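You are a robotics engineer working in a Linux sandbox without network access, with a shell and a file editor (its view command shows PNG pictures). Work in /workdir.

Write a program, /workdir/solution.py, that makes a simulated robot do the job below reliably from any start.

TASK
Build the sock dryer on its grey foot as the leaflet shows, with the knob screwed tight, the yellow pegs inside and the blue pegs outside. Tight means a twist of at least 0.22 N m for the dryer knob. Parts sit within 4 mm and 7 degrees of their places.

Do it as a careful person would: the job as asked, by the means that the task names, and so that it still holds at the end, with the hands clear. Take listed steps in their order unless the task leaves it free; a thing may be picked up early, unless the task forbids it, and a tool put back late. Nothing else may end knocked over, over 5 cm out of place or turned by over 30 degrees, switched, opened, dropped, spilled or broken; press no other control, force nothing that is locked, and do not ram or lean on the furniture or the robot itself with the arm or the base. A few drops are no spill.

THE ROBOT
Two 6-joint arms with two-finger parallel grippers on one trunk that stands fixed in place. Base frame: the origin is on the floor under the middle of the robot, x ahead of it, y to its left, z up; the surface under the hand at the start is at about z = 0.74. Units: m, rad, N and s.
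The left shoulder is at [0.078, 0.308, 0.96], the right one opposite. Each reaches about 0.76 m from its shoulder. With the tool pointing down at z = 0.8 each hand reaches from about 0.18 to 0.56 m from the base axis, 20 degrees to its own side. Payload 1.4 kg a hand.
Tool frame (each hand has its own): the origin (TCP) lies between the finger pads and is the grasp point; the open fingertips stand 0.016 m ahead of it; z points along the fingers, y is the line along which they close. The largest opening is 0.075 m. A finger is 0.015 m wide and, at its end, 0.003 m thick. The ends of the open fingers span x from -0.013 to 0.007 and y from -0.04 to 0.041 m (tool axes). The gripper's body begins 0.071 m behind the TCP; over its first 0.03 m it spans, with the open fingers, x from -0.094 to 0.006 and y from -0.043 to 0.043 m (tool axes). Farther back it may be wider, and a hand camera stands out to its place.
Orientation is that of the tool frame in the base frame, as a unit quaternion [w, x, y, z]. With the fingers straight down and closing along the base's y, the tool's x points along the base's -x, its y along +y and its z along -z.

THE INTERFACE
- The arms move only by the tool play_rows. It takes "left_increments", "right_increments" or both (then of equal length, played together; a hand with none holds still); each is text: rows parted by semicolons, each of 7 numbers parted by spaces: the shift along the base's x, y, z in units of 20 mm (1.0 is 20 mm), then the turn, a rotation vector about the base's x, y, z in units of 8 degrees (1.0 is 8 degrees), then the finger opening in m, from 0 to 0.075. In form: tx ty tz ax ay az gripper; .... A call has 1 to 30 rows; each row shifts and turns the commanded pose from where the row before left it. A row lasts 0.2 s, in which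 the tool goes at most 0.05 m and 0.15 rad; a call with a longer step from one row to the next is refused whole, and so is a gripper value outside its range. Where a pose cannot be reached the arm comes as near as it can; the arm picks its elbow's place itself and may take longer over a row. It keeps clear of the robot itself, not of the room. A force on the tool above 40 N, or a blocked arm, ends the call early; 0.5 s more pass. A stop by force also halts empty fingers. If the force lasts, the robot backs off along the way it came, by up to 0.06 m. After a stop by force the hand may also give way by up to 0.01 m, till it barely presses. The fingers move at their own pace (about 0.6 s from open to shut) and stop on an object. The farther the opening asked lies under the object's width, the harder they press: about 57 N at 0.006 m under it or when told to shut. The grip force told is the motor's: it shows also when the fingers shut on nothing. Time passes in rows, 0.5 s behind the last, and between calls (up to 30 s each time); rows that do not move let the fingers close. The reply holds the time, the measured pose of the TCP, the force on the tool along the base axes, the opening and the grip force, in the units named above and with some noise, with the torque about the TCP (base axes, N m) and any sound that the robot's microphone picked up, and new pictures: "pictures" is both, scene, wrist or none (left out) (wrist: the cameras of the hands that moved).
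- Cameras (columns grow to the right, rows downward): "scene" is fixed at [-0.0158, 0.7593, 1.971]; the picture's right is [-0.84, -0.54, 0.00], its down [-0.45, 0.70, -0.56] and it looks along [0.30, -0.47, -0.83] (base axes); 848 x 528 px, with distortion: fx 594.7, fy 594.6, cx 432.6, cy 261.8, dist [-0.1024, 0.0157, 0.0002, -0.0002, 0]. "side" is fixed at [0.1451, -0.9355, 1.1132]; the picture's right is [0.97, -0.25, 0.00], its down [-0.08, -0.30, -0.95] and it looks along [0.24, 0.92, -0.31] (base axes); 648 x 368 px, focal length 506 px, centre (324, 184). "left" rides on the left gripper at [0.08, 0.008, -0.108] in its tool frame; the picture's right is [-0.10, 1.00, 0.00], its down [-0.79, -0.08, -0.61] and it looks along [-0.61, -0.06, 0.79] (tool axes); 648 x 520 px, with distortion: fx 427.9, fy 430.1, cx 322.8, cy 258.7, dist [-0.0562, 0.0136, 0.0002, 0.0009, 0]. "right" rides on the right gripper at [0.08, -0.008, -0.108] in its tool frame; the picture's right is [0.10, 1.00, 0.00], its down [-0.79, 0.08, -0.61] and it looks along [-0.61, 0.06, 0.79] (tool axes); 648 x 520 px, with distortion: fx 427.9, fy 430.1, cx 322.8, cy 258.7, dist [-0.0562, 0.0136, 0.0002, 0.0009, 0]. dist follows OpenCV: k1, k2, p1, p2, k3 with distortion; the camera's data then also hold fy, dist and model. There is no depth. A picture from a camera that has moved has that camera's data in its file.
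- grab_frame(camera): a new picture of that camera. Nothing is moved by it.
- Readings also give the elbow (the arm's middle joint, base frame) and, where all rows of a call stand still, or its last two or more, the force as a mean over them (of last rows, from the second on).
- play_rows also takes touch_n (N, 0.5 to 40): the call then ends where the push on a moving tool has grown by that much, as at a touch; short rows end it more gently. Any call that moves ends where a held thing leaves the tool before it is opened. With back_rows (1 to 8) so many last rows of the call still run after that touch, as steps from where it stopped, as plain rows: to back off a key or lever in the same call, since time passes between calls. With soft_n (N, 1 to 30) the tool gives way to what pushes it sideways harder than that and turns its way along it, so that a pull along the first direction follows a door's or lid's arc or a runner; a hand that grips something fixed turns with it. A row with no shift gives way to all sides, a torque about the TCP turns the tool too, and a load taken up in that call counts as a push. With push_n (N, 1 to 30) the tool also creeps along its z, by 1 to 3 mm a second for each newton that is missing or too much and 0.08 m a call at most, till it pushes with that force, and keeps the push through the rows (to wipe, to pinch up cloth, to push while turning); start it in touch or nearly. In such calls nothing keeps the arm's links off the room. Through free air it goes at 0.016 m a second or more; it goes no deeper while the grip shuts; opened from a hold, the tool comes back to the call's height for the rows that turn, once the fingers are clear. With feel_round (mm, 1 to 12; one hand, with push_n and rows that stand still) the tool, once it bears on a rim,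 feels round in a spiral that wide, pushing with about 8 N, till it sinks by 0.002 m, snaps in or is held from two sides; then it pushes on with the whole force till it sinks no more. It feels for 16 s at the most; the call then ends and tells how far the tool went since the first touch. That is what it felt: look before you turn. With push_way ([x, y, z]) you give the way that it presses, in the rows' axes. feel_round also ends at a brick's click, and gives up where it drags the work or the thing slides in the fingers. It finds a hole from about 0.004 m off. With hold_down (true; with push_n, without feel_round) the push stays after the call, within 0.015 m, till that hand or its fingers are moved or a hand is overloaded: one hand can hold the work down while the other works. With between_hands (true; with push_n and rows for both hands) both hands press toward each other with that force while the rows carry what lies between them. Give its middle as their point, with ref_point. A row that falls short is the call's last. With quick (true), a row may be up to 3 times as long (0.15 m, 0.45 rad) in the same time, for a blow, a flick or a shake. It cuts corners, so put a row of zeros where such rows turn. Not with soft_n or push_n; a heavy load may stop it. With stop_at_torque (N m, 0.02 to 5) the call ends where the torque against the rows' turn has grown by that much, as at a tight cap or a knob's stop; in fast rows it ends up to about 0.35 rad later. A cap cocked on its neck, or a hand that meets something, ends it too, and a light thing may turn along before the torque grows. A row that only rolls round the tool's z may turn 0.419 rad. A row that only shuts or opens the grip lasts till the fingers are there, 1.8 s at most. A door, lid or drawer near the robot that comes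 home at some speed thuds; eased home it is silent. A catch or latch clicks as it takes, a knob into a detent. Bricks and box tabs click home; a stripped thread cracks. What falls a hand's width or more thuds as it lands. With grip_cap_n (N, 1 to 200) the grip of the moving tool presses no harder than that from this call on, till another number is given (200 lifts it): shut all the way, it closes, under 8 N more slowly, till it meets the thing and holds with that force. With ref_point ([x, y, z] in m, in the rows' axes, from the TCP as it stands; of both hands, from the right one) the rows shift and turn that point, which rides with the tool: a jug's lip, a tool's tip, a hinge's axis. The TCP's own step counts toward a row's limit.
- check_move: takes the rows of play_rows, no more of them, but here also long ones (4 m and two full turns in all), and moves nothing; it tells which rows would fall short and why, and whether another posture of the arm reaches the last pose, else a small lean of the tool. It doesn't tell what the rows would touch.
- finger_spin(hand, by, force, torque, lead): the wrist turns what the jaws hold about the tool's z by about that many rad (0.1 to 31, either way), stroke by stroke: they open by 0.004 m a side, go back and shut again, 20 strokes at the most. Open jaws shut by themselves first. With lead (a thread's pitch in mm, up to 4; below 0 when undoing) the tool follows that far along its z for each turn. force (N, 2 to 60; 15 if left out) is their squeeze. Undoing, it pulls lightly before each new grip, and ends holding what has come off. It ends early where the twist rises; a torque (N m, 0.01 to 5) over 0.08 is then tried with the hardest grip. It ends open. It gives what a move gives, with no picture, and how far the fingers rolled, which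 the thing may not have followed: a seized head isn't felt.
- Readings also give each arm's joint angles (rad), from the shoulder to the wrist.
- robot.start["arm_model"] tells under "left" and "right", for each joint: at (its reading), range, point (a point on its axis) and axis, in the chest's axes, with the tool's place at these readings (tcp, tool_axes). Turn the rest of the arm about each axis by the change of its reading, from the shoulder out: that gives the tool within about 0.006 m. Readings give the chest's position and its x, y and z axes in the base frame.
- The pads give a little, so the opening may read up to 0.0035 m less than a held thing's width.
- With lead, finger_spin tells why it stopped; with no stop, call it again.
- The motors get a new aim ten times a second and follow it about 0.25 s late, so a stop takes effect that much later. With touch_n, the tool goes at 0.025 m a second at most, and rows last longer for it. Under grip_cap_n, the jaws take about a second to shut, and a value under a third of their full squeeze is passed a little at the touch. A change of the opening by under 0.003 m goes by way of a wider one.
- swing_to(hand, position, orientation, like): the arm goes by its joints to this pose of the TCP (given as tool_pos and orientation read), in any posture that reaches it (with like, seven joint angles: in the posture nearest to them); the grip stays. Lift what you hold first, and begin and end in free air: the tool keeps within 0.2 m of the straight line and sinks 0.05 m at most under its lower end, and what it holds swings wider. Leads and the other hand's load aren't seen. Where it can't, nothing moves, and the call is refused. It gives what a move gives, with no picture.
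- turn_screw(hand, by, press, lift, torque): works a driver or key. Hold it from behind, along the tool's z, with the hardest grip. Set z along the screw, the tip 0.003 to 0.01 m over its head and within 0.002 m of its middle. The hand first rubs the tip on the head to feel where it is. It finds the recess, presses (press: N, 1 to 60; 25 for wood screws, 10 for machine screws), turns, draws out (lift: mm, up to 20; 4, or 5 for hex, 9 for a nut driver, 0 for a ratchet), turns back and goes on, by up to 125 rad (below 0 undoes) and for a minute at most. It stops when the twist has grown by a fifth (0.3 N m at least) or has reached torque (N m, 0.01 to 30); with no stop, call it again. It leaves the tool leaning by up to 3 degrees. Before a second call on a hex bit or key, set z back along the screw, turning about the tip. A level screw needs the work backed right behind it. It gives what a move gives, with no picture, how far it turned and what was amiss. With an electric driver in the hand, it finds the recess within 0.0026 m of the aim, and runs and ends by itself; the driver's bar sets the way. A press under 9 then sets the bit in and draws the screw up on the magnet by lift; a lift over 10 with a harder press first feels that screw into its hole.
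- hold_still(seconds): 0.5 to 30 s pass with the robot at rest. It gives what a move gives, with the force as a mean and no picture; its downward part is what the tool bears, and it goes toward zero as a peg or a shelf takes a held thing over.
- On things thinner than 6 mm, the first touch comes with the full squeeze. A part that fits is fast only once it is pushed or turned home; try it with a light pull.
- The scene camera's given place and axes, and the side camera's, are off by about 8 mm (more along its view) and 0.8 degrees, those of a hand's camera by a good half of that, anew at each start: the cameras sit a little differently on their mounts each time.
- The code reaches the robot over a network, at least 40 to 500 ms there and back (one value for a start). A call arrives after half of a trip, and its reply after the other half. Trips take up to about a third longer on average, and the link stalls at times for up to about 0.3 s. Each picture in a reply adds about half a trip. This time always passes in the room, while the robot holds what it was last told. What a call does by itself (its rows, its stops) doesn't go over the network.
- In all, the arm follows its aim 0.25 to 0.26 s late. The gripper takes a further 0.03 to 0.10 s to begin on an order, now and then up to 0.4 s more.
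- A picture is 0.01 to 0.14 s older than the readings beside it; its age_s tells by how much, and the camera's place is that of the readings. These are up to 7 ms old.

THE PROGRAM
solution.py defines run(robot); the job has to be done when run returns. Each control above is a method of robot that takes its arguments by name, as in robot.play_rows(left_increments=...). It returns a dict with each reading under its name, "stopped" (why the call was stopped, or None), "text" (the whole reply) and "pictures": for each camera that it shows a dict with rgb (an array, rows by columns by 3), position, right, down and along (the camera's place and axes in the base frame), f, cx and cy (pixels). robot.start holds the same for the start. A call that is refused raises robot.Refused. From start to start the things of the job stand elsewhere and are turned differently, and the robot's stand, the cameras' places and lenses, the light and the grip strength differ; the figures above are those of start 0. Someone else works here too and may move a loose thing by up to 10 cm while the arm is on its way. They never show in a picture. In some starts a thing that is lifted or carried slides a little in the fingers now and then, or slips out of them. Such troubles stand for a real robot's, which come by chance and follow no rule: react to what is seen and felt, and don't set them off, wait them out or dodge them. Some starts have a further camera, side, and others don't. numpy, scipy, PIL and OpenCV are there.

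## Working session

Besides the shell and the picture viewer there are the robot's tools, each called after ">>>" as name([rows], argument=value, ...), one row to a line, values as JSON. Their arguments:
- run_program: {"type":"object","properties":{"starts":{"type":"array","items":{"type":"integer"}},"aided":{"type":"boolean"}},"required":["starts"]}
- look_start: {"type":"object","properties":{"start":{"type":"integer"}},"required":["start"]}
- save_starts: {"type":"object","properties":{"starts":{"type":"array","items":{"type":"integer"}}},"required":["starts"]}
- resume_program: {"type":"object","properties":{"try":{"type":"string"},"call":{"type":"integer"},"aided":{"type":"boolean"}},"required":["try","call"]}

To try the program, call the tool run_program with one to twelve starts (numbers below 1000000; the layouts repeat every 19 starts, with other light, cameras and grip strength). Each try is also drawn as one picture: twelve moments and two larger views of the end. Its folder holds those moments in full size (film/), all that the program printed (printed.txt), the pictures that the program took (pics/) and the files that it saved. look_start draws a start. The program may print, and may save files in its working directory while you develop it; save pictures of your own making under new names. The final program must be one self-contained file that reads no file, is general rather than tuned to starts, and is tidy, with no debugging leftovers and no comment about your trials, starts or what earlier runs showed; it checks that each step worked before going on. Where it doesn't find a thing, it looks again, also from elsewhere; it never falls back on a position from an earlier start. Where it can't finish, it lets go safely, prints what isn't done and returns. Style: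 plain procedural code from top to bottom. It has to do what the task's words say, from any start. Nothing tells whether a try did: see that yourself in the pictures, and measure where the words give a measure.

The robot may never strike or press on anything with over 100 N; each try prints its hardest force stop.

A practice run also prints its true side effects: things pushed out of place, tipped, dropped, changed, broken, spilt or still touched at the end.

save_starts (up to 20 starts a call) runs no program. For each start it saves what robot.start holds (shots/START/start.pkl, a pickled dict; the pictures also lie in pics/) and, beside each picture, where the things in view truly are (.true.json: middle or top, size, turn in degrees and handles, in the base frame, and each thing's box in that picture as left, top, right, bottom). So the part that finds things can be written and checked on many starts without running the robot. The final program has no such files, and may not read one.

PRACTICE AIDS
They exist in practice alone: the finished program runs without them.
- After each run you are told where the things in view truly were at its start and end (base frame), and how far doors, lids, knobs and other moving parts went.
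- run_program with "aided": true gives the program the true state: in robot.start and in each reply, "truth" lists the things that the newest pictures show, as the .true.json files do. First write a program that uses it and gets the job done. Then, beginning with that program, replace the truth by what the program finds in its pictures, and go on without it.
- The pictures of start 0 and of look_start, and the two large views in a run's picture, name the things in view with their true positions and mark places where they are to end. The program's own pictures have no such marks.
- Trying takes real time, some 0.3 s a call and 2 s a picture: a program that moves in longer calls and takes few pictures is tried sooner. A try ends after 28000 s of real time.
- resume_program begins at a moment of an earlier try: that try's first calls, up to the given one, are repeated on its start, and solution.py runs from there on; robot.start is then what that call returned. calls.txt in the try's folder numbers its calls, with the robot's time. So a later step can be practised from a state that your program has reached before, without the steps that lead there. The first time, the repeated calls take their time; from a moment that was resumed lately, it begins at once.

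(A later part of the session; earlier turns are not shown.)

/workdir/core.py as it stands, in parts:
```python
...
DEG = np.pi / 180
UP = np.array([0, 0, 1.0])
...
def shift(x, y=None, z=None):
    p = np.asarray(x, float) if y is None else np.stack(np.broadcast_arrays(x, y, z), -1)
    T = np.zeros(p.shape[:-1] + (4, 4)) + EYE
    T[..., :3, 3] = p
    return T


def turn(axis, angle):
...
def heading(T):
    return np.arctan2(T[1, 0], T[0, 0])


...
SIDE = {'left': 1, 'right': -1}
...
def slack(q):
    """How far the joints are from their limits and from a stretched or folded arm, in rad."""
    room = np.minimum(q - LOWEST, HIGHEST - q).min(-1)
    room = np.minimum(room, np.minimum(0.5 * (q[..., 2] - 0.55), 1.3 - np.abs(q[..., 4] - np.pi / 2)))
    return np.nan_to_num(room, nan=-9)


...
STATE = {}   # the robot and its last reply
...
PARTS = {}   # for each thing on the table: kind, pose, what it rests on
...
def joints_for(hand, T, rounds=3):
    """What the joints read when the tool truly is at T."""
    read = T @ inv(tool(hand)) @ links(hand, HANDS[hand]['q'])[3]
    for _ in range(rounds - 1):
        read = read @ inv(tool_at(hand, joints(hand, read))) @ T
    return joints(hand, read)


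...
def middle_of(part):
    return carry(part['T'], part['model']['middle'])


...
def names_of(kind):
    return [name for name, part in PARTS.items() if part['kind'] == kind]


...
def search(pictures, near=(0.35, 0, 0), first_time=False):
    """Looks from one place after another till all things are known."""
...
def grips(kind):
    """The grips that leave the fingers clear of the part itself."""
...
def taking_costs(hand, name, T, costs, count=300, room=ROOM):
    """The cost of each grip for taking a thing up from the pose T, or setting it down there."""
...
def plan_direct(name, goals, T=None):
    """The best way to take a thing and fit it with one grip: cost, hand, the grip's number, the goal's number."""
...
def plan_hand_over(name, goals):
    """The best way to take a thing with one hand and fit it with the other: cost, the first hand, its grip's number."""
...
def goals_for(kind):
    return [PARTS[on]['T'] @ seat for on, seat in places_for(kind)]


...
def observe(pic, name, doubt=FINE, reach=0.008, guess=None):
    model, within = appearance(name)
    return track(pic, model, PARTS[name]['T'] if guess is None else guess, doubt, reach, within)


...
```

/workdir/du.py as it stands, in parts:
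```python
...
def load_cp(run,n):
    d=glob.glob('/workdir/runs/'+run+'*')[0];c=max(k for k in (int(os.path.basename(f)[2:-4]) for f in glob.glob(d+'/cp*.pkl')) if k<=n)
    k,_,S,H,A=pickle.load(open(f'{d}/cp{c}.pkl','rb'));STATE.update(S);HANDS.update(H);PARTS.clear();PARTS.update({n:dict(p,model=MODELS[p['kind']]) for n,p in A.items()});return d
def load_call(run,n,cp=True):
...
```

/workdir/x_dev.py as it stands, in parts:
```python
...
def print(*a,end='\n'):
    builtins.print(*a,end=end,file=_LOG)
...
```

```bash
cd /workdir && cat x_dev.py x_lab.py du.py lg.py build.py; head -5 src/40_room.py; grep -n TRUNK src/*.py
```

```text
import pickle,time,os,traceback,builtins
RESUME=None
LAB={}
STOP=None
MAXCALLS=1100
VERBOSE=False
np.set_printoptions(precision=1,suppress=True,linewidth=200)
_TXT=open('texts.txt','w',buffering=1);_LOG=open('log.txt','w',buffering=1);_N=[0];_P=[0];_CUR={}
def print(*a,end='\n'):
    builtins.print(*a,end=end,file=_LOG)
def say(*a): builtins.print(*a);print(*a)
class _Robot:
    def __init__(s,r): s.r=r;s.start=r.start;s.Refused=r.Refused
    def __getattr__(s,k):
        def f(**kw):
            _N[0]+=1;_CUR['n']=_CUR.get('n',0)+1
            if _CUR['n']>MAXCALLS: raise SystemExit('too many calls')
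            r=getattr(s.r,k)(**kw)
            builtins.print(_N[0],k,{a:(b.count(';')+1 if 'incr' in a else b) for a,b in kw.items()},r.get('text','')[:1500].replace('\n',' | '),file=_TXT)
            if 'out of reach' in r.get('text',''): print('  [%d %s]'%(_N[0],r['text'].split('out of reach')[1].split('\n')[0][36:]))
            if r.get('stopped'): print('  [%d stopped: %s]'%(_N[0],r['stopped']))
            for key in r:
                if 'sound' in key and r[key]: print('  [%d %s]'%(_N[0],r[key]))
            if r.get('truth'): _CUR['truth']=r['truth']
            return r
        return f
def _overlay():
    p=_CUR.pop('pic',None)
    if p is None: return
    im=cv2.resize((255*(p['rgb'][...,::-1]/255.)**0.75).astype(np.uint8),None,fx=2,fy=2,interpolation=cv2.INTER_CUBIC);t=''
    for key,(uv,cr,sc) in p.pop('drawn',{}).items():
        t+=' %s%d'%(key,sc*100)
        for u,c in zip(uv,cr): cv2.circle(im,tuple((((u+.5)*2-.5)*16).astype(int)),16,(0,200,255) if c else (0,0,255),-1,cv2.LINE_AA,4)
    im=im[::-1,::-1].copy();cv2.putText(im,'%d'%p['n']+t,(4,30),0,1,(0,255,255),2);cv2.imwrite('o%04d.jpg'%p['n'],im,[1,88])
_take=take_picture;_fit=fit;_OPEN=[]
def take_picture(hand,pic=None):
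    while len(_OPEN)>1: _CUR['pic']=_OPEN.pop(0);_overlay()
    p=_take(hand,pic);p['n']=_N[0];_OPEN.append(p);_P[0]+=1
    return p
def fit(pic,model,guess,axes,doubt,covers,start=None,spans=(6,4,3,2,2)):
    f=_fit(pic,model,guess,axes,doubt,covers,start,spans)
    if f['count'] and any(pic is p for p in _OPEN):
        key=next((k for k,m in list(MODELS.items())+list(HEADS.items()) if np.array_equal(m['blocks'],model['blocks'])),'f')[:3]+('' if len(model['blocks'])!=2 or model['colour']!=PLAIN else '%d'%(carry(guess,model['middle'])[:2].sum()*25%10))
        _,_,uv,_,cr=outline(pic,model,f['T'],covers);pic.setdefault('drawn',{})[key]=(uv,cr,f['match'])
    return f
def checkpoint(k):
    S={a:b for a,b in STATE.items() if a not in('robot','aligned','reply')};H={h:dict(v,lens={a:b for a,b in v['lens'].items() if a not in('layers','drawn')}) for h,v in HANDS.items()}
    pickle.dump((k,_N[0],S,H,{n:dict(p,model=None) for n,p in PARTS.items()}),open('cp%d.pkl'%_N[0],'wb'));print('== step',k,'call',_N[0],'pics',_P[0],'cpu %.0f'%time.process_time())
def restore(robot,files):
    import glob
    def far(f):
        H=pickle.load(open(f,'rb'))[3];return sum(norm(links(h,H[h]['motors'])[3][:3,3]-robot.start[h+'_tool_pos']) for h in SIDE)
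    def far_pic(f):
        H=pickle.load(open(f,'rb'))[3];h,p=next(iter(robot.start['pictures'].items()));return norm((links(h,H[h]['motors'])[3]@CAMERA_MOUNT[h])[:3,3]-p['position'])
    f=min(files,key=far if 'left_tool_pos' in robot.start else far_pic);say('resume',f[-28:])
    k,_N[0],S,H,A=pickle.load(open(f,'rb'));STATE.update(dict(absent=[],room_made=True) if 'absent' not in S else {});STATE.update(S,robot=robot);HANDS.update(H)
    PARTS.update({n:dict(dict(failed=0,misses=0,homes=[]),**dict(p,model=MODELS[p['kind']])) for n,p in A.items()})
    for p in PARTS.values():
        if p['state']=='fitted' and 'seat' not in p: p['seat']=inv(PARTS[p['on']]['T'])@p['T']
    if 'left_tool_pos' in robot.start: take_reply(robot.start)
    return f
_next=next_step
def next_step():
    s=_next();k=s[0] if s else 'end'
    if k!=_CUR.get('step'): _CUR['step']=k;checkpoint(k)
    if k==STOP: raise SystemExit('stop')
    return s
def run(robot):
    robot=_Robot(robot)
    try:
        if RESUME:
            f=restore(robot,RESUME)
            if f in LAB: LAB[f]();raise SystemExit('lab done')
        else:
            set_up(robot);survey(robot)
        build()
        for h in SIDE: park(h)
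    except BaseException as e:
        print(traceback.format_exc());say('ended:',repr(e)[:200])
    say('step',_CUR.get('step'),'calls',_N[0],'cpu %.0f'%time.process_time())
    while _OPEN: _CUR['pic']=_OPEN.pop(0);_overlay()
def lab(kind,trials,watcher):
    while not holder(): fetch(kind)
    hand=holder();on,seat=choose_place(hand);name=HANDS[hand]['holds'];depth,tip,_=FITS[kind]
    put_in(hand,on,seat)
    ref=off_place(name,on,seat);print('REF',ref/MM)
    set_pose(on,shift((PARTS[on]['T']@seat)[:3,:3]@(ref*[1,1,0]))@PARTS[on]['T']);T0=PARTS[on]['T']
    for k,(v,ex,ey,yaw) in enumerate(trials):
        draw_out(hand,on,seat)
        set_pose(on,shift([ex*MM,ey*MM,0])@T0@turn(2,yaw*DEG))
        if v=='tilt' and kind=='post': EDGE_FIRST[kind]=7*DEG
        print('\nT',v,ex,ey,yaw,end='')
        ok=enter_place(hand,on,seat,k)
        set_pose(on,T0)
        if ok and k%4==0: push_home(hand,on,seat)
        print('\nR',ok)
        if k%4==3: see_held(take_picture(hand))
    raise SystemExit('lab done')
OFF=[(0,0,0),(2,0,1),(0,-2,-1),(-2,2,0),(3,1,2),(-1,-3,0),(-3,0,-2),(2,3,1)]
LABS={1:('dish 1',lambda:lab('dish',[('tilt',*o) for o in OFF*3],False)),
      2:('post 1',lambda:lab('post',[(v,*o) for v in('plain','plain','tilt') for o in OFF],True))}
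LABS[4]=LABS[1];LABS[5]=LABS[2]
_run=run
def run(robot):
    import glob
    for k in LABS:
        s=pickle.load(open('/workdir/shots/%d/start.pkl'%k,'rb'))
        if norm(np.subtract(s['left_tool_pos'],robot.start['left_tool_pos']))+norm(np.subtract(s['right_tool_pos'],robot.start['right_tool_pos']))<0.003: _CUR['lab']=LABS[k];say('lab',k)
    _run(robot)
_next2=next_step
def next_step():
    s=_next2()
    if s and 'lab' in _CUR and s[0]==_CUR['lab'][0]: return s[0],_CUR['lab'][1]
    return s
MAXCALLS=1300
from core import *
import core,pickle,os,time
np.set_printoptions(precision=2,suppress=True,linewidth=200)
if os.path.exists('/workdir/v/a.png'): os.remove('/workdir/v/a.png')
def rows(*R,out='v/a.png'):
    R=[np.hstack([np.pad(x,((0,max(y.shape[0] for y in r)-x.shape[0]),(0,0),(0,0))) for x in r]) for r in R];W=max(r.shape[1] for r in R)
    cv2.imwrite(out,np.vstack([np.pad(x,((0,0),(0,W-x.shape[1]),(0,0))) for x in R]))
def draw(p,items,sc=1,crop=None,text=''):
    im=cv2.resize((255*(p['rgb'][...,::-1]/255.)**0.75).astype(np.uint8),None,fx=sc,fy=sc,interpolation=cv2.INTER_CUBIC if sc>=1 else cv2.INTER_AREA);U=[]
    for m,T,cov in items:
        i,X,uv,nn,cr=outline(p,m,T,cov);U+=list(uv)
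        for u,c in zip(uv,cr): cv2.circle(im,tuple((((u+.5)*sc-.5)*16).astype(int)),12,(0,200,255) if c else (0,0,255),-1,cv2.LINE_AA,4)
    if crop:
        c=((np.min(U,0)+np.max(U,0))/2*sc).astype(int) if U else np.array(im.shape[1::-1])//2
        im=np.pad(im,((crop[1],)*2,(crop[0],)*2,(0,0)))[c[1]:c[1]+2*crop[1],c[0]:c[0]+2*crop[0]]
    im=im[::-1,::-1].copy();cv2.putText(im,text,(4,14),0,.5,(0,255,255),1);return im
class Fake: pass
def load_survey(s,run='009'):
    log=pickle.load(open(f'runs/{run}_start{s}/log.pkl','rb'));r=Fake();r.start=log[0];set_up(r)
    P=[take_picture(h,p) for r in log for h,p in r['pictures'].items() if h in SIDE]
    for p in P: p['other_tool']=shift([0,0,3])
    for h in SIDE:
        Ph=[p for p in P if p['hand']==h];learn_table_colour(h,Ph);learn_mount(h,Ph[:4])
    for p in P: place_camera(p)
    return P,log[0]['truth']
def truth_poses(t):
    """candidate poses for a truth entry"""
    n=t['name'].split();k=n[-1] if n[-1]!='peg' else n[0];B=shift(t['centre'])@turn(2,t['yaw']*DEG)
    mid=dict(foot=.026,dish=.013,post=.107,hub=.011,knob=.009,yellow=-.02,blue=-.02)
    if k!='arm': return k,[B@shift(-UP*mid[k])]
    o=shift([-.0475,0,.005])
    if t['tilt']>60: return k,[B@turn(0,s*np.pi/2)@o for s in(1,-1)]
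    return k,[B@turn(1,t['tilt']*DEG)@o]
STARTS=(19,23,24,26,28,30,33,36)
def restore(D):
    P,H,A=D;HANDS.update(H);PARTS.clear();PARTS.update(A);return P
def fitdims(fn,par,free,views,spans=(8,6,4,3,3,2,2,2),sd=3.):
    """views: list of dict(pic,T,doubt,cov); each view has own pose with prior about T"""
    par=dict(par);p0=dict(par)
    for v in views: v['x']=np.zeros(6)
    for span in spans:
        m=fn(**par);ms=[fn(**dict(par,**{k:par[k]+1e-3})) for k in free];H=np.eye(len(free))/sd**2;g=-np.array([par[k]-p0[k] for k in free])/sd**2;keep=[];res=[]
        for v in views:
            A=v.get('axes',shift(carry(v['T'],m['middle'])));pose=lambda x:A@delta(x)@inv(A)@v['T'];p=v['pic'];T=pose(v['x']);v['fit']=T
            r,X,uv,nn,cr=outline(p,m,T,v['cov'])
            if len(r)<12: continue
            off,tr,ins=nearest_edges(p,uv,nn,m['edges'][r,14].astype(int),cr,span);w=.5*tr*np.where(cr,.35,1)*(.4+.6*ins)/(1+(off/(.35*span))**2);res+=list(np.abs(off))
            Jp=np.array([((project(p,carry(inv(p['T'])@pose(v['x']+e),X))-uv)*nn).sum(1)/1e-6 for e in np.eye(6)*1e-6]).T;Jd=np.zeros((len(r),len(free)))
            for j,mj in enumerate(ms):
                r2,X2,uv2,_,_=outline(p,mj,T,v['cov']);_,a,b=np.intersect1d(r,r2,return_indices=True);Jd[a,j]=np.clip(((uv2[b]-uv[a])*nn[a]).sum(1)/1e-3,-9,9)
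            pr=np.diag(np.array(v['doubt'])**-2.);Hp=np.linalg.inv(Jp.T@(Jp*w[:,None])+pr);gp=Jp.T@(w*off)-pr@v['x'];B=Jp.T@(Jd*w[:,None])
            H+=Jd.T@(Jd*w[:,None])-B.T@Hp@B;g+=Jd.T@(w*off)-B.T@Hp@gp;keep.append((v,Hp,gp,B))
        d=np.linalg.solve(H,g)
        for j,k in enumerate(free): par[k]+=d[j]
        for v,Hp,gp,B in keep: v['x']=v['x']+Hp@(gp-B@d)
    print({k:round(float(v),2) for k,v in par.items()},'sd',np.sqrt(np.diag(np.linalg.inv(H))),'res %.2f'%np.median(res),len(keep))
    return par

def compare(truth):
    out=[]
    for t in truth:
        if 'peg' in t['name']: continue
        k,Ts=truth_poses(t);C=[(norm(error_about(middle_of(p),p['T'],T)[:3]),n,T) for n,p in PARTS.items() if p['kind']==k for T in Ts]
        if not C: out.append(k+':MISSING');continue
        C=[(d+.02*norm(twist(inv(T)@PARTS[n]['T'])[3:])*(k=='arm'),d,n,T) for d,n,T in C];_,d,n,T=min(C,key=lambda c:c[0]);r=twist(inv(T)@PARTS[n]['T'])[3:]
        a=norm(r) if k=='arm' else 0 if k=='dish' else abs(wrap(heading(PARTS[n]['T'])-heading(T),np.pi/2))
        out.append('%s:%.0f/%.0f%s'%(n,d*1000,a/DEG,'!!' if d>.013 or a>5*DEG else ''))
    return ' '.join(out)
import json
def layout(s):
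    r=Fake();r.start=pickle.load(open(f'shots/{s}/start.pkl','rb'));set_up(r);seen={}
    for f in('scene','side','left','right'):
        f=f'shots/{s}/pics/000_{f}.true.json'
        if os.path.exists(f):
            for t in json.load(open(f))['things']: seen[tuple(t['centre'])]=t
    pegs=[t for t in seen.values() if 'peg' in t['name']];c=np.mean([t['centre'] for t in pegs],0);n=0
    assert len(pegs)==8,(s,len(pegs))
    S=shift([c[0],c[1],TABLE])@turn(2,pegs[0]['yaw']*DEG);add_part('stand','stand',S)
    for k,(col,T) in enumerate(zip(STAND_PEGS,STAND_PLACES)): add_part(col+str(k),col,S@T,on='stand')
    for t in seen.values():
        if 'peg' in t['name']: continue
        k,Ts=truth_poses(t);name=k+str(n)*(k=='arm');n+=k=='arm';add_part(name,k,Ts[(s+n)%len(Ts)])
        if k=='post': add_part('block','block',Ts[0]@inv(POST_IN_BLOCK));PARTS['post']['on']='block'
    for h in SIDE: take_reading(h,joints(h,HOME[h]))
def seat_now(name,goal):
    on,seat=places_for(PARTS[name]['kind'])[goal];PARTS[name].update(T=PARTS[on]['T']@seat,on=on,state='fitted')
import glob,re
from PIL import Image
def load_cp(run,n):
    d=glob.glob('/workdir/runs/'+run+'*')[0];c=max(k for k in (int(os.path.basename(f)[2:-4]) for f in glob.glob(d+'/cp*.pkl')) if k<=n)
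    k,_,S,H,A=pickle.load(open(f'{d}/cp{c}.pkl','rb'));STATE.update(S);HANDS.update(H);PARTS.clear();PARTS.update({n:dict(p,model=MODELS[p['kind']]) for n,p in A.items()});return d
def load_call(run,n,cp=True):
    d=load_cp(run,n) if cp else glob.glob('/workdir/runs/'+run+'*')[0];L={int(l.split()[0]):l for l in open(d+'/texts.txt')}
    l=L[max(k for k in L if k<=n and 'tool_pos' in L[k])];r={}
    for f in l.split(' | '):
        m=re.search(r'((left|right)_[a-z_ ]+): (.*)',f)
        if m:
            try: r[m[1]]=eval(m[3])
            except: pass
    take_reply(r);h=re.search("'camera': '(\\w+)'",L[n])[1];off=min(L)-1
    G=[k for k in L if 'grab_frame' in L[k]];f=sorted(glob.glob(f'{d}/pics/*.png'),key=lambda f:int(os.path.basename(f).split('_')[0]))[G.index(n)-len(G)];p=json.load(open(f[:-3]+'json'));p['rgb']=np.array(Image.open(f))[...,:3]
    return take_picture(h,p)
"""compact log view: lg.py RUN [from-step-regex] [max lines] ; drops force vectors and align details"""
import sys,re
t=open('runs/%s/log.txt'%sys.argv[1]).read()
t=re.sub(r'Traceback.*?(?=\n\S*(Exit|Trouble|Error))','',t,flags=re.S) if '-t' not in sys.argv else t
if '-f' not in sys.argv: t=re.sub(r'\] \[[ \-\d.]*\d\. *\]',']',t)
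if '-a' not in sys.argv: t=re.sub(r'(align \w \d+ \d+ n\d+) \[[^\]]*\]',r'\1',t);t=t.replace('align ','')
t=re.sub(r'\[ +','[',t);t=re.sub(r' +\]',']',t);t=re.sub(r'\s+',' ',t)
t=re.sub(r' ?(== step|T (?=tilt|plain)|trying again)',r'\n\1',t).replace('== step','#')
t=re.sub(r'(peck|draw) \w+ [lr]',r'\1',t);t=re.sub(r' pics \d+ cpu \d+','',t)
L=t.split('\n');a=[x for x in sys.argv[2:] if x[0]!='-']
i=next((k for k,l in enumerate(L) if re.search(a[0],l)),0) if a else 0
for l in L[i:i+(int(a[1]) if len(a)>1 else 999)]: print(l[:int(a[2]) if len(a)>2 else 700])
import glob,sys
src=''.join(open(f).read() for f in sorted(glob.glob('/workdir/src/[0-9]*.py')))
open('/workdir/core.py','w').write(src)
extra=''.join('\n'+open(f).read() for f in sys.argv[1:])
open('/workdir/solution.py','w').write(src+extra)
print(len(src.splitlines()),'lines')


# ---------------------------------------------------------------- keeping clear of things
# The hand and what it holds are balls (x, y, z, radius); all else is blocks.

src/30_vision.py:212:    return [(gripper_solids(pic['width']), pic['tool'], margin), (TRUNK_SOLIDS, EYE, 0.005)]
src/30_vision.py:240:TRUNK = (-30, 0, 192, 437, 840, 863)
src/30_vision.py:241:TRUNK_SOLIDS = [hull(block_corners(TRUNK))]
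src/40_room.py:17:ROOM = np.array([(500, 0, 600, 1500, 500, 740), (1040, 0, 200, 1500, 500, 1800), TRUNK, (0, 0, 60, 0, 800, 1800),
```

```bash
cd /workdir && ls runs | tail -8; python lg.py 018_start44 '' 14 300; echo ------; python lg.py 018_start45 '' 40 420
```

```text
018_start1
018_start2
018_start4
018_start44
018_start45
018_start46
018_start47
018_start5
------Traceback (most recent call last):
  File "/workdir/lg.py", line 10, in <module>
    L=t.split('\n');a=[x for x in sys.argv[2:] if x[0]!='-']
                                                  ~^^^
IndexError: string index out of range
Traceback (most recent call last):
  File "/workdir/lg.py", line 10, in <module>
    L=t.split('\n');a=[x for x in sys.argv[2:] if x[0]!='-']
                                                  ~^^^
IndexError: string index out of range
```

```bash
cd /workdir && cat t21.py ov.py
```

```text
from dry import *
import io,contextlib
np.set_printoptions(precision=1)
for s in map(int,sys.argv[1:]):
    b=start(s);t0=time.process_time();out=io.StringIO();res='ok'
    try:
        with contextlib.redirect_stdout(out):
            k='';core.build()
    except BaseException as e:
        res='FAIL %s %r'%(k,e)
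        if not isinstance(e,Trouble): traceback.print_exc()
        pickle.dump((HANDS,PARTS),open('v/fail%d.pkl'%s,'wb'))
    L=[l for l in out.getvalue().splitlines() if not l.startswith('  ')]
    open("v/dry%d.txt"%s,"w").write(out.getvalue())
    print(s,res,'calls',b.n,'rows',b.rows,'pics',b.pics,'cpu %.0f'%(time.process_time()-t0),STATE.get('site',np.zeros(2))[:2]*1000,'|'.join(l.replace('take ','').replace('trying again','!!').replace(' left ',' L').replace(' right ',' R') for l in L),flush=True)
"""ov.py run n1 n2 ... [-s scale] [-c x0,y0,x1,y1] [-w cols]: contact sheet of overlays"""
import sys,cv2,numpy as np,glob,os
a=sys.argv[1:];o=dict(s='0.5',c='0,0,1296,1040',w='2')
for k in 'scw':
    if '-'+k in a: i=a.index('-'+k);o[k]=a[i+1];del a[i:i+2]
d=glob.glob('/workdir/runs/'+a[0]+'*')[0];F=sorted(glob.glob(d+'/o*.jpg'));N=[int(os.path.basename(f)[1:5]) for f in F];sel=[]
for t in a[1:]:
    lo,hi=(t.split('-')*2)[:2];sel+=[f for f,n in zip(F,N) if int(lo)<=n<=int(hi)]
x0,y0,x1,y1=map(int,o['c'].split(','));s=float(o['s']);w=int(o['w']);I=[]
for f in sel:
    im=cv2.imread(f);c=im[y0:y1,x0:x1].copy();c[:36,:min(700,x1-x0)]=im[:36,:min(700,x1-x0)];I.append(cv2.resize(c,None,fx=s,fy=s,interpolation=cv2.INTER_AREA))
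I+=[I[0]*0]*(-len(I)%w);cv2.imwrite('/workdir/v/a.png',np.vstack([np.hstack(I[k:k+w]) for k in range(0,len(I),w)]));print([os.path.basename(f) for f in sel])
[ctx4] first full run of pipeline begins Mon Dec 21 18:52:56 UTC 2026
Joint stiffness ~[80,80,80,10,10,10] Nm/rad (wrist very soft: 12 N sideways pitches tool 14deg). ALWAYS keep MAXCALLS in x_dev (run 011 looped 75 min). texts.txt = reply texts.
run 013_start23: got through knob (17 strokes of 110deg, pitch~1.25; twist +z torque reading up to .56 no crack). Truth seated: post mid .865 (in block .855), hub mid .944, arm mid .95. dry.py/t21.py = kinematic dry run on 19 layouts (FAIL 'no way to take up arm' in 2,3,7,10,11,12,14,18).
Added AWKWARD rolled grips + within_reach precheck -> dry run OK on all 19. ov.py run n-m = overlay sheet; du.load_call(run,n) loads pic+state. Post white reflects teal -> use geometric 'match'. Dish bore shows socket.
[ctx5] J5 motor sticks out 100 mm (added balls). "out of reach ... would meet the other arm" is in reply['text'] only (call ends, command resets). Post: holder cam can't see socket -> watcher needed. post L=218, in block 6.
```

```bash
cd /workdir && python lg.py 018_start44 '.' 14 300; echo ------; python lg.py 018_start45 '.' 40 380
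```

```text
# the foot call 15 aside knob right 0.5
trying again: the knob lies otherwise than thought aside knob right 0.6 [22 row 1 (row 1: the arm would meet the robot's body; short by 0.013 m and 0.035 rad)] [23 row 1 (row 1: the arm would meet the robot's body; short by 0.008 m and 0.017 rad)]
trying again: could not grip the knob aside knob right 0.6
trying again: the foot is not where it was
# dish 1 call 77 take dish left 0.3 peck [0.8 0.3 36.5] [0.2 0. 34.2] draw [-0.5 -4.4 36.8] [-1. 2.8 29.8] [-1. 0.5 18.5] push [-0.3 0.3 0.3] l 77 79 n37 home [0.2 0.5 -0.3] check dish 83 86 [0.1 0.2 -0.9 -0.2 0.5 0.]
# post 1 call 106 take post left 0.7 l 90 0 n0 r 98 91 n44 l 89 0 n0 r 91 70 n26 peck [0. 0.2 40.] [-1.8 1.4 29.6] push [-0.1 -1.1 6.4] sway 3 [3.3 -0.5 2.3] sway 4 [4.1 -1.3 1.9] l 81 0 n0 home [-3.4 -0.8 2.3] check post 78 86 [-0.2 -0.2 2.9 -0.4 0.4 -1.]
# hub 1 call 139 take hub left 1.2
trying again: the hub lies otherwise than thought
trying again: no way to move the hub
trying again: no way to move the hub
trying again: no way to move the hub
trying again: no way to move the hub
trying again: no way to move the hub
trying again: no way to move the hub
------
# the foot call 15 aside arm2 right 0.5
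# dish 1 call 62 take dish left 0.3 peck [0.1 0.4 36.1] [-0.3 -0.3 34.1] draw [-0.4 -4. 36.9] [-0.3 2.9 32.] [0.4 0.4 21.4] push [-0.2 -0. 0.4] l 96 92 n46 home [0.6 -0.5 0.2] check dish 92 90 [0.7 0.6 -0.8 -0.1 0.2 0.]
# post 1 call 93 take post left 0.5
trying again: could not grip the post take post left 1.0 l 86 0 n0 r 94 95 n47 l 86 0 n0 r 83 86 n33 peck [-0.2 0.1 39.] [1.3 0.1 31.4] sway 2 [1.4 0.1 26.4] push [1.4 0. 4.] sway 3 [3.9 1.4 3.9] sway 4 [4. 1. 3.6] sway 6 [4.4 0.3 3.2] sway 8 [4.2 0.2 3.] l 87 0 n0 home [2. 0.4 2.3] check post 93 88 [-0.2 0. 2.7 -0. 0.1 0.1]
# hub 1 call 140 take hub left 0.7 l 98 75 n40 l 97 86 n31 peck [0.2 -0.4 44.1] [-4.6 -4. 31.1] push [0.9 -0.9 1.6] sway 3 [2.1 1.8 1.3] l 96 86 n28 home [0.8 0.1 1.9] check hub 98 92 [0.3 -0.1 3.9 0.1 0.1 0.4]
trying again: the hub is not home take hub left 0.3 l 97 91 n45 l 97 99 n51 peck [0.1 -0.2 43.7] [-2.9 -2.3 35.2] push [1.5 1. 13.5] sway 3 [-0.1 -1. 2.6] sway 4 [1.6 1.1 -0.5] l 94 99 n44 home [-0.1 1.3 -0.2] check hub 86 91 [1.3 0.2 0.5 -0.2 0.2 -0.6]
# arm 1 call 197 take arm2 right 0.7 r 91 89 n32 r 85 99 n20 peck [-0.3 0.1 22.4] [-0.5 1.8 18.7] sway 2 [1.4 -1.9 13.4] push [-0.4 1.2 -0.2] r 91 87 n10 home [-1.1 1.7 -0.] check arm2 75 64 [-0.3 -0.1 -5. 0.1 -0.6 -0.8] check arm2 85 66 [2.4 -0.7 -3.9 1.1 0.1 -2.7]
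# arm 2 call 226 take arm0 right 1.9
trying again: the arm0 is not where it was take arm3 left 1.9 r 86 83 n70 r 90 92 n75 peck [1.1 -0.8 23.7] [-0.8 2. 12.8] push [0.9 -0.5 -1.4] r 95 97 n74 home [1.6 -0. -0.9] check arm3 90 79 [-0.6 0.1 -1.6 -0.6 -0.2 -0.4]
# arm 3 call 272 take arm0 left 2.5 r 90 87 n23 r 88 83 n33 peck [0.1 -0.4 23.2] [-2.4 -3.5 14.] push [0.5 1.9 0.7] r 87 87 n44 home [1.2 1.1 0.2] check arm0 82 69 [0.1 0.3 -2.9 0.3 0.3 -1.1]
# arm 4 call 313 aside arm1 right 5.5 not found so far: arm
trying again: the arm1 is not where it was not found so far: arm
trying again: no arm at hand aside arm1 right 5.6 aside arm1 right 0.3 take arm1 right 1.5 r 78 81 n27 r 79 92 n35 peck [-0.1 -0. 22.5] [3.1 2.8 11.1] push [-0.1 -1.5 -0.7] r 86 98 n35 home [0.2 -0.8 -0.5] check arm1 96 86 [-0.3 -0.1 -1. -0.1 -1.3 -0.3]
# knob 1 call 429 take knob left 0.9 l 75 87 n26 l 77 92 n27 peck [-0.1 0.2 11.4] [-0.4 1.1 8.] l 87 96 n25 thread [0.3 0.4 6.9] check knob 94 82 [-0.2 0.3 7.2 -0.2 0.2 -0.] check knob 96 88 [-0.2 0.1 7.1 -0.6 0.3 0.]
# tightening the knob call 462 stroke 109 0.10 [-2.4 0.6 3.3] 0.0386 stroke 109 0.07 [-2.9 1.1 1.4] 0.0377 stroke 109 0.09 [-2.6 0.5 1.5] 0.0376 stroke 109 0.08 [-1.4 0.2 1.3] 0.0385 stroke 109 0.05 [-2.4 0.4 1.3] 0.0371 stroke 109 0.07 [-2.5 0.5 1.2] 0.0388 stroke 109 0.03 [-2.6 1.2 0.5] 0.0369 stroke 109 0.02 [-1.8 0.6 0.7] 0.0386 stroke 109 0.08 [-2.7 1.1 1.5] 0.0379 stroke 
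# yellow 1 call 561 take yellow7 right 1.0 r 90 98 n84 r 89 98 n82 peck [-0.4 -0.2 54.6] [-0.1 3.7 45.4] push [1.3 -0.3 -0.7] r 96 96 n69 home [0.2 -1.5 -0.8] check yellow7 97 89 [0.1 -0.2 0.2 0.7 0.1 -0.1]
# yellow 2 call 587 take yellow6 right 1.1 r 83 90 n30 r 84 91 n30 peck [-0.5 -0.2 54.7] [-4.3 0.6 47.2] draw [1. -4.5 50.6] [-0.4 8.7 44.7] [-5.5 6.9 33.5] sway 2 [-4.4 2.8 25.7] push [-1.2 -0.8 -1.4] r 81 79 n37 home [-1.5 -1.2 1.5] check yellow6 90 85 [0. -0. 0.2 0. -0. 0.3]
# yellow 3 call 622 take yellow1 right 1.3 r 96 88 n65 r 93 97 n90 peck [1.7 1.1 54.2] [4.7 4.7 40.3] push [-2. -1. -0.8] r 97 92 n75 home [-0.8 -3. -0.7] check yellow1 97 93 [0.1 -0.1 0.2 1. -0.2 0.4]
# yellow 4 call 649 take yellow0 right 1.4 r 85 99 n35 r 84 95 n34 peck [0.1 0.2 55.3] [-6.6 2.5 43.] push [1. -2. 0.6] r 79 0 n0 home [-1.7 -2.2 1.4] check yellow0 92 89 [0.3 0. 0.1 -0.1 0.2 0.5]
# blue 1 call 676 take blue2 right 1.0 r 96 94 n69 r 97 96 n69 peck [-0.1 -0.2 55.3] [0.4 2. 48.1] draw [0.2 -4.2 50.8] [0.9 6.9 44.6] [2.8 4.9 35.5] push [0.3 0.4 -2.2] r 93 95 n54 home [-0.1 -0.4 -1.] check blue2 94 95 [0. -0.1 0.3 0.4 -0. 0.2]
# blue 2 call 706 take blue3 right 1.1 r 86 85 n33 r 89 83 n30 peck [-0.2 0.5 54.9] [-4.4 3.4 42.3] push [-1.6 0.1 -0.3] r 79 87 n12 home [-1.2 -0.4 0.2] check blue3 79 85 [0.3 -0.2 1. 0.6 -0.7 0.2]
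# blue 3 call 732 take blue4 right 1.4 r 81 96 n24 r 86 94 n18 peck [1.3 -1.7 56.] [-4.7 3.1 42.5] push [2.1 -1.5 -0.5] r 99 71 n5 home [1.1 -1.2 0.6] check blue4 81 100 [0.3 0.1 3.1 -0.1 0.3 0.1] check blue4 79 60 [0. 0. -0.4 -0.1 -0.3 -0.6]
# blue 4 call 763 take blue5 right 1.5 r 83 89 n23 r 79 80 n17 l 90 97 n75 peck [0.5 0.4 55.2] [-5.9 -4.6 44.3] push [1.1 -0.2 1.1] r 100 88 n8 home [-0.1 -0.3 1.8] check blue5 90 73 [-0.2 -0.1 0. 0.9 -0.3 0.4]
# end call 798 step end calls 800 cpu 224 
```

```bash
cd /workdir && python build.py x_dev.py && cat > t30.py <<'E'
from du import *
d=load_cp('018_start44',139)
hub=PARTS['hub'];print(hub['T'],heading(hub['T'])/DEG, hub['failed'])
for n,p in PARTS.items():
    if p['on'] is None: print(n,(middle_of(p)*1000).round(),round(heading(p['T'])/DEG))
goals=goals_for('hub')
for dy in (0,10,20,30,45):
  T=hub['T']@turn(2,dy*DEG)
  print(dy,plan_direct('hub',goals,T),[np.isfinite(taking_costs(h,'hub',T,grips('hub')['cost'],600)).sum() for h in SIDE])
pic=load_call('018_start44',142)
for yaw in (0,11,22,33,45,56,68,79):
    f=observe(pic,'hub',guess=hub['T']@turn(2,yaw*DEG));print(yaw,'%.2f %.2f %d'%(f['score'],f['match'],f['count']),heading(f['T'])/DEG,f['T'][:3,3]*1000)
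E
python t30.py; grep -n "hub" runs/018_start44/printed.txt | head; ls runs/018_start44 | head -30 | tr '\n' ' '
```

```text
2480 lines
[[ 1.   -0.04  0.    0.64]
 [ 0.04  1.    0.    0.32]
 [-0.   -0.    1.    0.74]
 [ 0.    0.    0.    1.  ]] 2.010840542559163 0
stand [ 517. -289.  774.] 76
block [544. 137. 761.] -19
leaflet [703.  48. 880.] 0
hub [640. 316. 751.] 2
knob [ 325. -193.  747.] -17
rack [ 291. -366.  752.] 6
arm0 [ 406. -229.  746.] 89
arm1 [ 219. -368.  760.] -84
arm2 [ 235. -155.  749.] 60
arm3 [ 296. -494.  749.] 33
foot [295.  24. 765.] -1
0 (np.float64(1.2245703927093046), 'left', np.int64(297), np.int64(0)) [np.int64(12), np.int64(0)]
10 (np.float64(1.2020155096789473), 'left', np.int64(225), np.int64(0)) [np.int64(8), np.int64(0)]
20 (np.float64(1.339676225650862), 'left', np.int64(153), np.int64(0)) [np.int64(9), np.int64(0)]
30 (np.float64(1.2245703927093046), 'left', np.int64(153), np.int64(0)) [np.int64(12), np.int64(0)]
45 (np.float64(1.2245703927093046), 'left', np.int64(81), np.int64(0)) [np.int64(12), np.int64(0)]
0 0.89 0.89 118 1.3456161778923907 [636.41 315.37 732.08]
11 0.90 0.90 118 1.658334279506468 [636.44 315.38 732.08]
22 0.61 0.61 80 27.87058694187019 [636.19 315.45 732.21]
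33 0.60 0.60 80 31.609330779209735 [636.17 315.47 732.21]
45 0.54 0.54 72 45.67822614385628 [636.17 315.46 732.19]
56 0.62 0.62 83 62.08148299287089 [636.24 315.42 732.17]
68 0.66 0.66 87 69.80432471114979 [636.25 315.44 732.17]
79 0.89 0.89 118 91.05249930760007 [636.35 315.38 732.09]
1:ended: Trouble('gave up on hub 1')
2:step hub 1 calls 144 cpu 50
calls.txt cp106.pkl cp139.pkl cp15.pkl cp77.pkl film film.png log.txt o0000.jpg o0002.jpg o0003.jpg o0005.jpg o0006.jpg o0008.jpg o0009.jpg o0011.jpg o0012.jpg o0014.jpg o0015.jpg o0018.jpg o0021.jpg o0029.jpg o0038.jpg o0045.jpg o0048.jpg o0051.jpg o0055.jpg o0077.jpg o0080.jpg o0086.jpg 
```

```bash
cd /workdir && python lg.py 018_start47 'knob 1' 12 700; echo -----; python lg.py 018_start46 '.' 40 330 | cut -c1-330 | grep -v "^# \(yellow\|blue\)" ; cat > t31.py <<'E'
from du import *
import glob
d=glob.glob('runs/018_start47')[0];cps=sorted(int(os.path.basename(f)[2:-4]) for f in glob.glob(d+'/cp*.pkl'));print(cps)
load_cp('018_start47',cps[-1])
print(PARTS['hub']['T'][:3,3],heading(PARTS['hub']['T'])/DEG,STATE['site'])
goals=goals_for('yellow');print([ (g[:3,3]*1000).round() for g in goals])
for n in names_of('yellow'):
  if PARTS[n]['state']=='loose':
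    c,h,k,g=plan_direct(n,goals);T=goals[g]@grips('yellow')['pose'][k];print(n,c,h,k,g,grips('yellow')['pose'][k][:3,2])
    for up in (0,.03,.055,.068): q=joints_for(h,shift(UP*up)@T);print(up,q,slack(q))
    print(plan_hand_over(n,goals))
E
python t31.py
```

```text
# knob 1 call 311 take knob left 0.8 l 77 96 n29 l 77 92 n30 peck [0.3 -0.3 12.4] [0.2 -0.4 7.1] l 91 95 n26 thread [0.6 -0.1 6.5] check knob 93 84 [0.4 -0.1 7.2 -0.2 0.3 -0.] check knob 92 82 [0.1 -0.1 7.5 -0.1 -0.2 -0.]
# tightening the knob call 340 stroke 109 0.07 [-0.4 -0.2 2.1] 0.0383 stroke 109 0.12 [-0.7 -1. 2.1] 0.0381 stroke 109 0.06 [0.3 -0.3 1.7] 0.0373 stroke 109 0.07 [-0.9 -0.5 1.4] 0.0385 stroke 109 0.08 [-0.2 -0.5 1.] 0.037 stroke 109 0.12 [-0.7 -0.6 1.8] 0.0385 stroke 109 0.07 [-0.6 -0.4 1.4] 0.0373 stroke 109 0.04 [0.2 -0.3 1.5] 0.0384 stroke 109 0.09 [-0.7 -0.6 1.1] 0.038 stroke 109 0.08 [-0.5 -0.3 0.7] 0.0374 stroke 109 0.08 [-0.2 -0.2 1.3] 0.0386 stroke 109 0.04 [-0.4 -0.8 1.7] 0.0369 stroke 109 0.07 [-0.7 -0.9 0.9] 0.0389 stroke 109 0.11 [-0.8 -0.6 1.7] 0.0371 stroke 109 0.10 [-0.6 -0.7 0.9] 0.0383 stroke 108 0.29 [-0.5 -1.1 1.7] 0.0378 [426 stopped: stopped in row 3 (left hand): the tor
# yellow 1 call 439 take yellow0 right 1.0 r 95 95 n88 r 93 95 n83 peck [-0.1 -0.2 55.5] [-1.7 -5.3 43.5] push [0.6 0.6 -1.] r 97 87 n66 home [0.5 3.1 -1.3] check yellow0 90 81 [-0.6 -0. 0. 0.9 -0.6 -0.5]
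# yellow 2 call 466 take yellow6 right 1.1 r 81 90 n31 r 73 87 n43 peck [0.3 0.1 54.4] [-4.7 0.9 46.2] push [1.1 -5.1 43.] sway 3 [0.2 -2.6 44.6] sway 4 [0.6 -3.1 44.3] sway 6 [0.9 -3.2 43.7] sway 8 [1. -3.4 43.2] r 77 95 n50 home [6.5 -1.8 45.3] push [8.1 -2.1 2.5] sway 3 [6.3 0.7 -3.5] r 92 91 n49 home [-34.1 -0.2 5.6] out [-1.1 -0.3 61.6] r 71 100 n10 l 76 99 n90 peck [-0.1 -0.3 55.1] [-4.9 3.1 42.1] push [0.9 -1.8 1.] r 72 86 n44 home [1. -2.1 1.6] check yellow6 82 73 [-0.1 0.1 0.1 0.4 -0.2 0.]
# yellow 3 call 511 take yellow1 right 1.3 r 93 94 n59 r 96 88 n82 peck [0.1 0.1 54.8] [-2. -4.1 43.6] push [1.3 1.7 -0.9] r 97 85 n72 home [0.6 3.5 -1.2] check yellow1 95 74 [-0. -0.1 0. 0.9 -0.2 0.2]
# yellow 4 call 538 take yellow7 right 1.4 r 77 83 n37 r 78 91 n45 peck [1. 1.9 59.2] [1. -0. 51.2] draw [-1.2 -4.3 54.1] [4.4 10.6 51.6] [3.7 5.4 50.1] sway 2 [3.2 -1. 50.6] out
trying again: out of reach
trying again: out of reach
trying again: out of reach
trying again: out of reach
trying again: out of reach
trying again: out of reach
-----
# the foot call 15 aside arm2 right 0.6 aside arm3 left 0.8
# dish 1 call 84 take dish left 0.3
trying again: the dish lies otherwise than thought take dish left 0.3 peck [-0.7 0.3 36.2] [0.5 0.1 34.] draw [-0. -4.5 36.6] [-0.5 2.8 31.7] [-0.8 0.2 18.4] push [-0.1 -0.4 -0.1] l 89 93 n46 home [0.5 0.2 0.3] check dish 94 85 [0.9 -0.2 -0.5 0.3 0.1 -0.]
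# post 1 call 112 take post left 0.3 l 87 0 n0 r 86 90 n42 l 89 0 n0 r 92 80 n34 peck [-2.6 0.7 37.1] [-1.7 2.2 32.4] sway 2 [-1.3 1.9 27.4] push [0.3 -0.2 11.5] sway 3 [4.2 1. 3.2] sway 4 [6.9 0.3 2.5] sway 6 [7.6 0.1 2.4] l 88 0 n0 home [2.8 0.5 3.] push [2.8 0.6 2.5] sway 3 [5.5 1.2 2.3] l 92 0 n0 home [1.3 0.6 2.2] check pos
# hub 1 call 156 take hub left 0.5 l 94 87 n35 l 94 88 n35 peck [-0.7 0.9 43.3] [-1.6 2.6 34.6] push [0.3 -0.7 2.5] sway 3 [0.8 -0.4 2.3] l 91 92 n34 home [0.8 -1.6 2.7] check hub 91 90 [0.6 -0.1 3. 0.1 0.5 0.9] check hub 77 88 [-0. -0.2 3. -0.1 0. 0.2]
# arm 1 call 187 take arm0 right 0.5 r 92 95 n22 r 87 96 n16 l 72 95 n119 peck [0.4 0.1 22.8] [3.4 -2. 11.6] push [-0.9 1.7 1.1] r 92 0 n0 home [-0.5 1.7 0.9] check arm0 90 63 [-0.7 -0.2 -5.4 0.3 -0.3 0.1] check arm0 91 63 [-0.5 -0.1 -5.2 0.2 0. 0.7]
# arm 2 call 214 take arm1 right 0.8 r 94 96 n14 l 78 86 n89 r 96 95 n14 l 75 90 n95 peck [0.1 0. 23.3] [2.5 1.3 14.] push [-1.4 -2.7 -0.4] r 96 0 n0 home [-2.4 -4.5 0.1] check arm1 77 59 [-0.2 0.5 -6.7 0. -0.2 0.6] check arm1 80 62 [-0.3 -0.2 -6.1 0.3 -0.2 0.4]
# arm 3 call 246 take arm2 right 1.4 l 96 74 n28 l 96 76 n22 peck [-0.4 -1.3 23.9] [-1.3 -2.3 19.4] sway 2 [-1.3 -0.1 19.7] out [-1.9 -0.6 29.7] l 93 82 n30 peck [-0.5 0.9 22.3] [-1.1 -3. 19.5] sway 2 [-1.2 -0.2 19.7] out [-1.2 -0.3 27.1] l 94 80 n27 r 82 76 n42 peck [-0.4 0.3 22.6] [3.5 1.5 13.2] push [0.8 -1.5 -1.] l 96 0 n0 h
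# arm 4 call 310 take arm3 left 1.3 r 90 78 n29 r 89 75 n26 peck [-0.2 0.1 22.6] [-0.8 -1.1 14.4] push [1.6 1.5 -1.9] r 87 92 n26 home [1.9 1.5 -1.3] check arm3 82 93 [0.1 0.5 0.3 -0.5 1.8 0.6]
# knob 1 call 344 take knob right 0.9 r 88 92 n29 r 74 91 n28 peck [-0.3 -0.2 12.5] [1. -0.4 6.3] [361 row 23 (row 23: the arm would meet the other arm; short by 0.0 m and 0.087 rad)] r 79 95 n26 thread [-0.3 -0. 7.3] [366 row 1 (row 1: the arm would meet the other arm; short by 0.007 m and 0.0 rad)] check knob 95 55 [0. -0.1 6.
# tightening the knob call 370 stroke 109 0.05 [0.3 3.7 3.4] 0.0387 stroke 109 0.09 [1.1 3.5 1.6] 0.0376 stroke 109 0.08 [0.2 3.8 1.6] 0.0377 stroke 109 0.07 [0.7 2.8 1.6] 0.0387 stroke 109 0.08 [-0.3 3.5 2.6] 0.0371 stroke 109 0.05 [0. 3.6 1.4] 0.0386 stroke 109 0.11 [0.2 3.4 0.6] 0.037 stroke 109 0.05 [0.3 2.4 2.] 0.0385 strok
# end call 737 step end calls 738 cpu 121 
[21, 46, 73, 111, 142, 175, 216, 274, 311, 340, 439, 466, 511, 538]
[0.28 0.03 0.93] -4.074233487062495 [0.29 0.03 0.74]
[array([284.,  94., 965.]), array([284.,  94., 965.])]
yellow7 1.3683588702354017 right 1017 0 [ 0.64  0.   -0.77]
0 [ 0.95  0.28  1.59  0.65  1.23 -0.36] 0.5184786990450742
0.03 [ 0.95  0.28  1.47  0.77  1.23 -0.36] 0.45837537517369853
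0.055 [ 0.95  0.29  1.35  0.88  1.23 -0.36] 0.40058049097034076
0.068 [ 0.95  0.3   1.28  0.93  1.23 -0.36] 0.36711964816085163
(inf, None, None)
```

```bash
cd /workdir && cat > t32.py <<'E'
import re,sys
run=sys.argv[1];a,b=int(sys.argv[2]),int(sys.argv[3]);h=sys.argv[4]
for l in open('runs/%s/texts.txt'%run):
    n=int(l.split()[0])
    if a<=n<=b:
        g=lambda k:(re.search(h+'_'+k+r': ([^|]*)',l) or [0,''])[1].strip()
        print(n,re.sub(r"'|pictures: none,? ?|_increments","",l[len(str(n)):l.index('}')+1]).replace("pictures: none, ","")[:50],g('tool_pos'),g('joint angles'),g('ft_force'),g('gripper_width'))
E
python t32.py 018_start47 546 570 right; python ov.py 018_start47 546-560 -s 0.5 -w 2
```

```text
546  play_rows {right: 2} [0.4538, -0.3851, 0.8236] [-0.038, 0.574, 0.0, 1.766, 0.719, 2.248, 1.503] [0.5, 0.9, 2.6] 0.0257
547  play_rows {right: 2} [0.4534, -0.3819, 0.8245] [-0.028, 0.574, 0.0, 1.763, 0.73, 2.255, 1.503] [-2.1, -0.1, 0.1] 0.0257
548  play_rows {right: 1} [0.4546, -0.3819, 0.8246] [-0.028, 0.574, 0.0, 1.763, 0.724, 2.255, 1.503] [-2.0, -1.0, 0.0] 0.0128
549  play_rows {right: 11} [0.4547, -0.3816, 0.8879] [-0.026, 0.482, 0.0, 1.634, 0.956, 2.255, 1.501] [0.5, 0.2, -1.3] 0.0126
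550  grab_frame {camera: right}    
551  play_rows {right: 30} [0.2919, 0.0875, 1.0562] [0.937, 0.297, 0.0, 1.285, 0.923, 1.227, -0.34] [2.3, 1.7, 1.8] 0.0126
552  play_rows {right: 2} [0.2846, 0.0885, 1.0511] [0.951, 0.3, 0.0, 1.292, 0.934, 1.222, -0.358] [-1.2, -0.4, 0.4] 0.0126
553  grab_frame {camera: right}    
554  play_rows {right: 4} [0.2875, 0.0873, 1.0412] [0.941, 0.286, 0.0, 1.353, 0.881, 1.203, -0.38] [2.6, 2.7, 0.7] 0.0126
555  grab_frame {camera: right}    
556  play_rows {right: 7} [0.2857, 0.0909, 1.0441] [1.025, 0.719, 0.0, 0.567, 1.529, 1.401, -0.417] [-0.8, -1.1, -1.4] 0.0126
557  play_rows {right: 2} [0.2875, 0.0908, 1.0411] [1.018, 0.728, 0.0, 0.564, 1.531, 1.398, -0.41] [0.6, 1.4, 0.8] 0.0126
558  play_rows {right: 2} [0.2897, 0.089, 1.0445] [1.014, 0.726, 0.0, 0.55, 1.538, 1.401, -0.414] [0.6, 1.7, 1.7] 0.0126
559  play_rows {right: 2} [0.2866, 0.091, 1.0386] [1.023, 0.721, 0.0, 0.588, 1.517, 1.4, -0.414] [1.8, 1.4, 1.1] 0.0126
560  play_rows {right: 2} [0.2839, 0.091, 1.0454] [1.025, 0.719, 0.0, 0.56, 1.536, 1.395, -0.414] [-0.4, -0.6, -1.7] 0.0126
561  play_rows {right: 6} [0.2882, 0.0897, 1.0374] [1.016, 0.691, 0.0, 0.646, 1.48, 1.398, -0.414] [-1.6, -3.1, -0.4] 0.0126
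562  play_rows {right: 4} [0.2782, 0.092, 1.038] [1.1, 0.543, 0.0, 0.908, 1.292, 1.567, -0.396] [2.8, 4.2, 2.9] 0.0126
563  play_rows {right: 2} [0.2786, 0.0905, 1.0377] [1.101, 0.538, 0.0, 0.915, 1.292, 1.578, -0.396] [-0.4, -1.5, -1.4] 0.0126
564  play_rows {right: 2} [0.2787, 0.0905, 1.0411] [1.1, 0.539, 0.0, 0.899, 1.3, 1.574, -0.394] [-1.2, -2.3, -2.5] 0.0126
565  play_rows {right: 2} [0.2804, 0.091, 1.0412] [1.096, 0.539, 0.0, 0.901, 1.295, 1.574, -0.394] [-0.2, 0.3, 1.5] 0.0126
566  play_rows {right: 2} [0.2812, 0.0887, 1.039] [1.093, 0.541, 0.0, 0.906, 1.299, 1.576, -0.391] [-3.4, -5.0, -2.9] 0.0126
567  play_rows {right: 12} [0.2646, 0.0951, 1.0366] [1.126, 0.51, 0.0, 0.967, 1.257, 1.566, -0.372] [3.2, 3.8, 3.8] 0.0126
568  play_rows {right: 10} [0.2837, 0.0918, 1.0363] [1.021, 0.661, 0.0, 0.703, 1.442, 1.382, -0.405] [-3.5, -3.1, 0.2] 0.0126
569  play_rows {right: 26} [0.2867, 0.0929, 1.0368] [1.023, 0.695, 0.0, 0.642, 1.473, 1.398, -0.415] [-2.6, -3.6, -0.9] 0.0126
['o0550.jpg', 'o0553.jpg', 'o0555.jpg']
```

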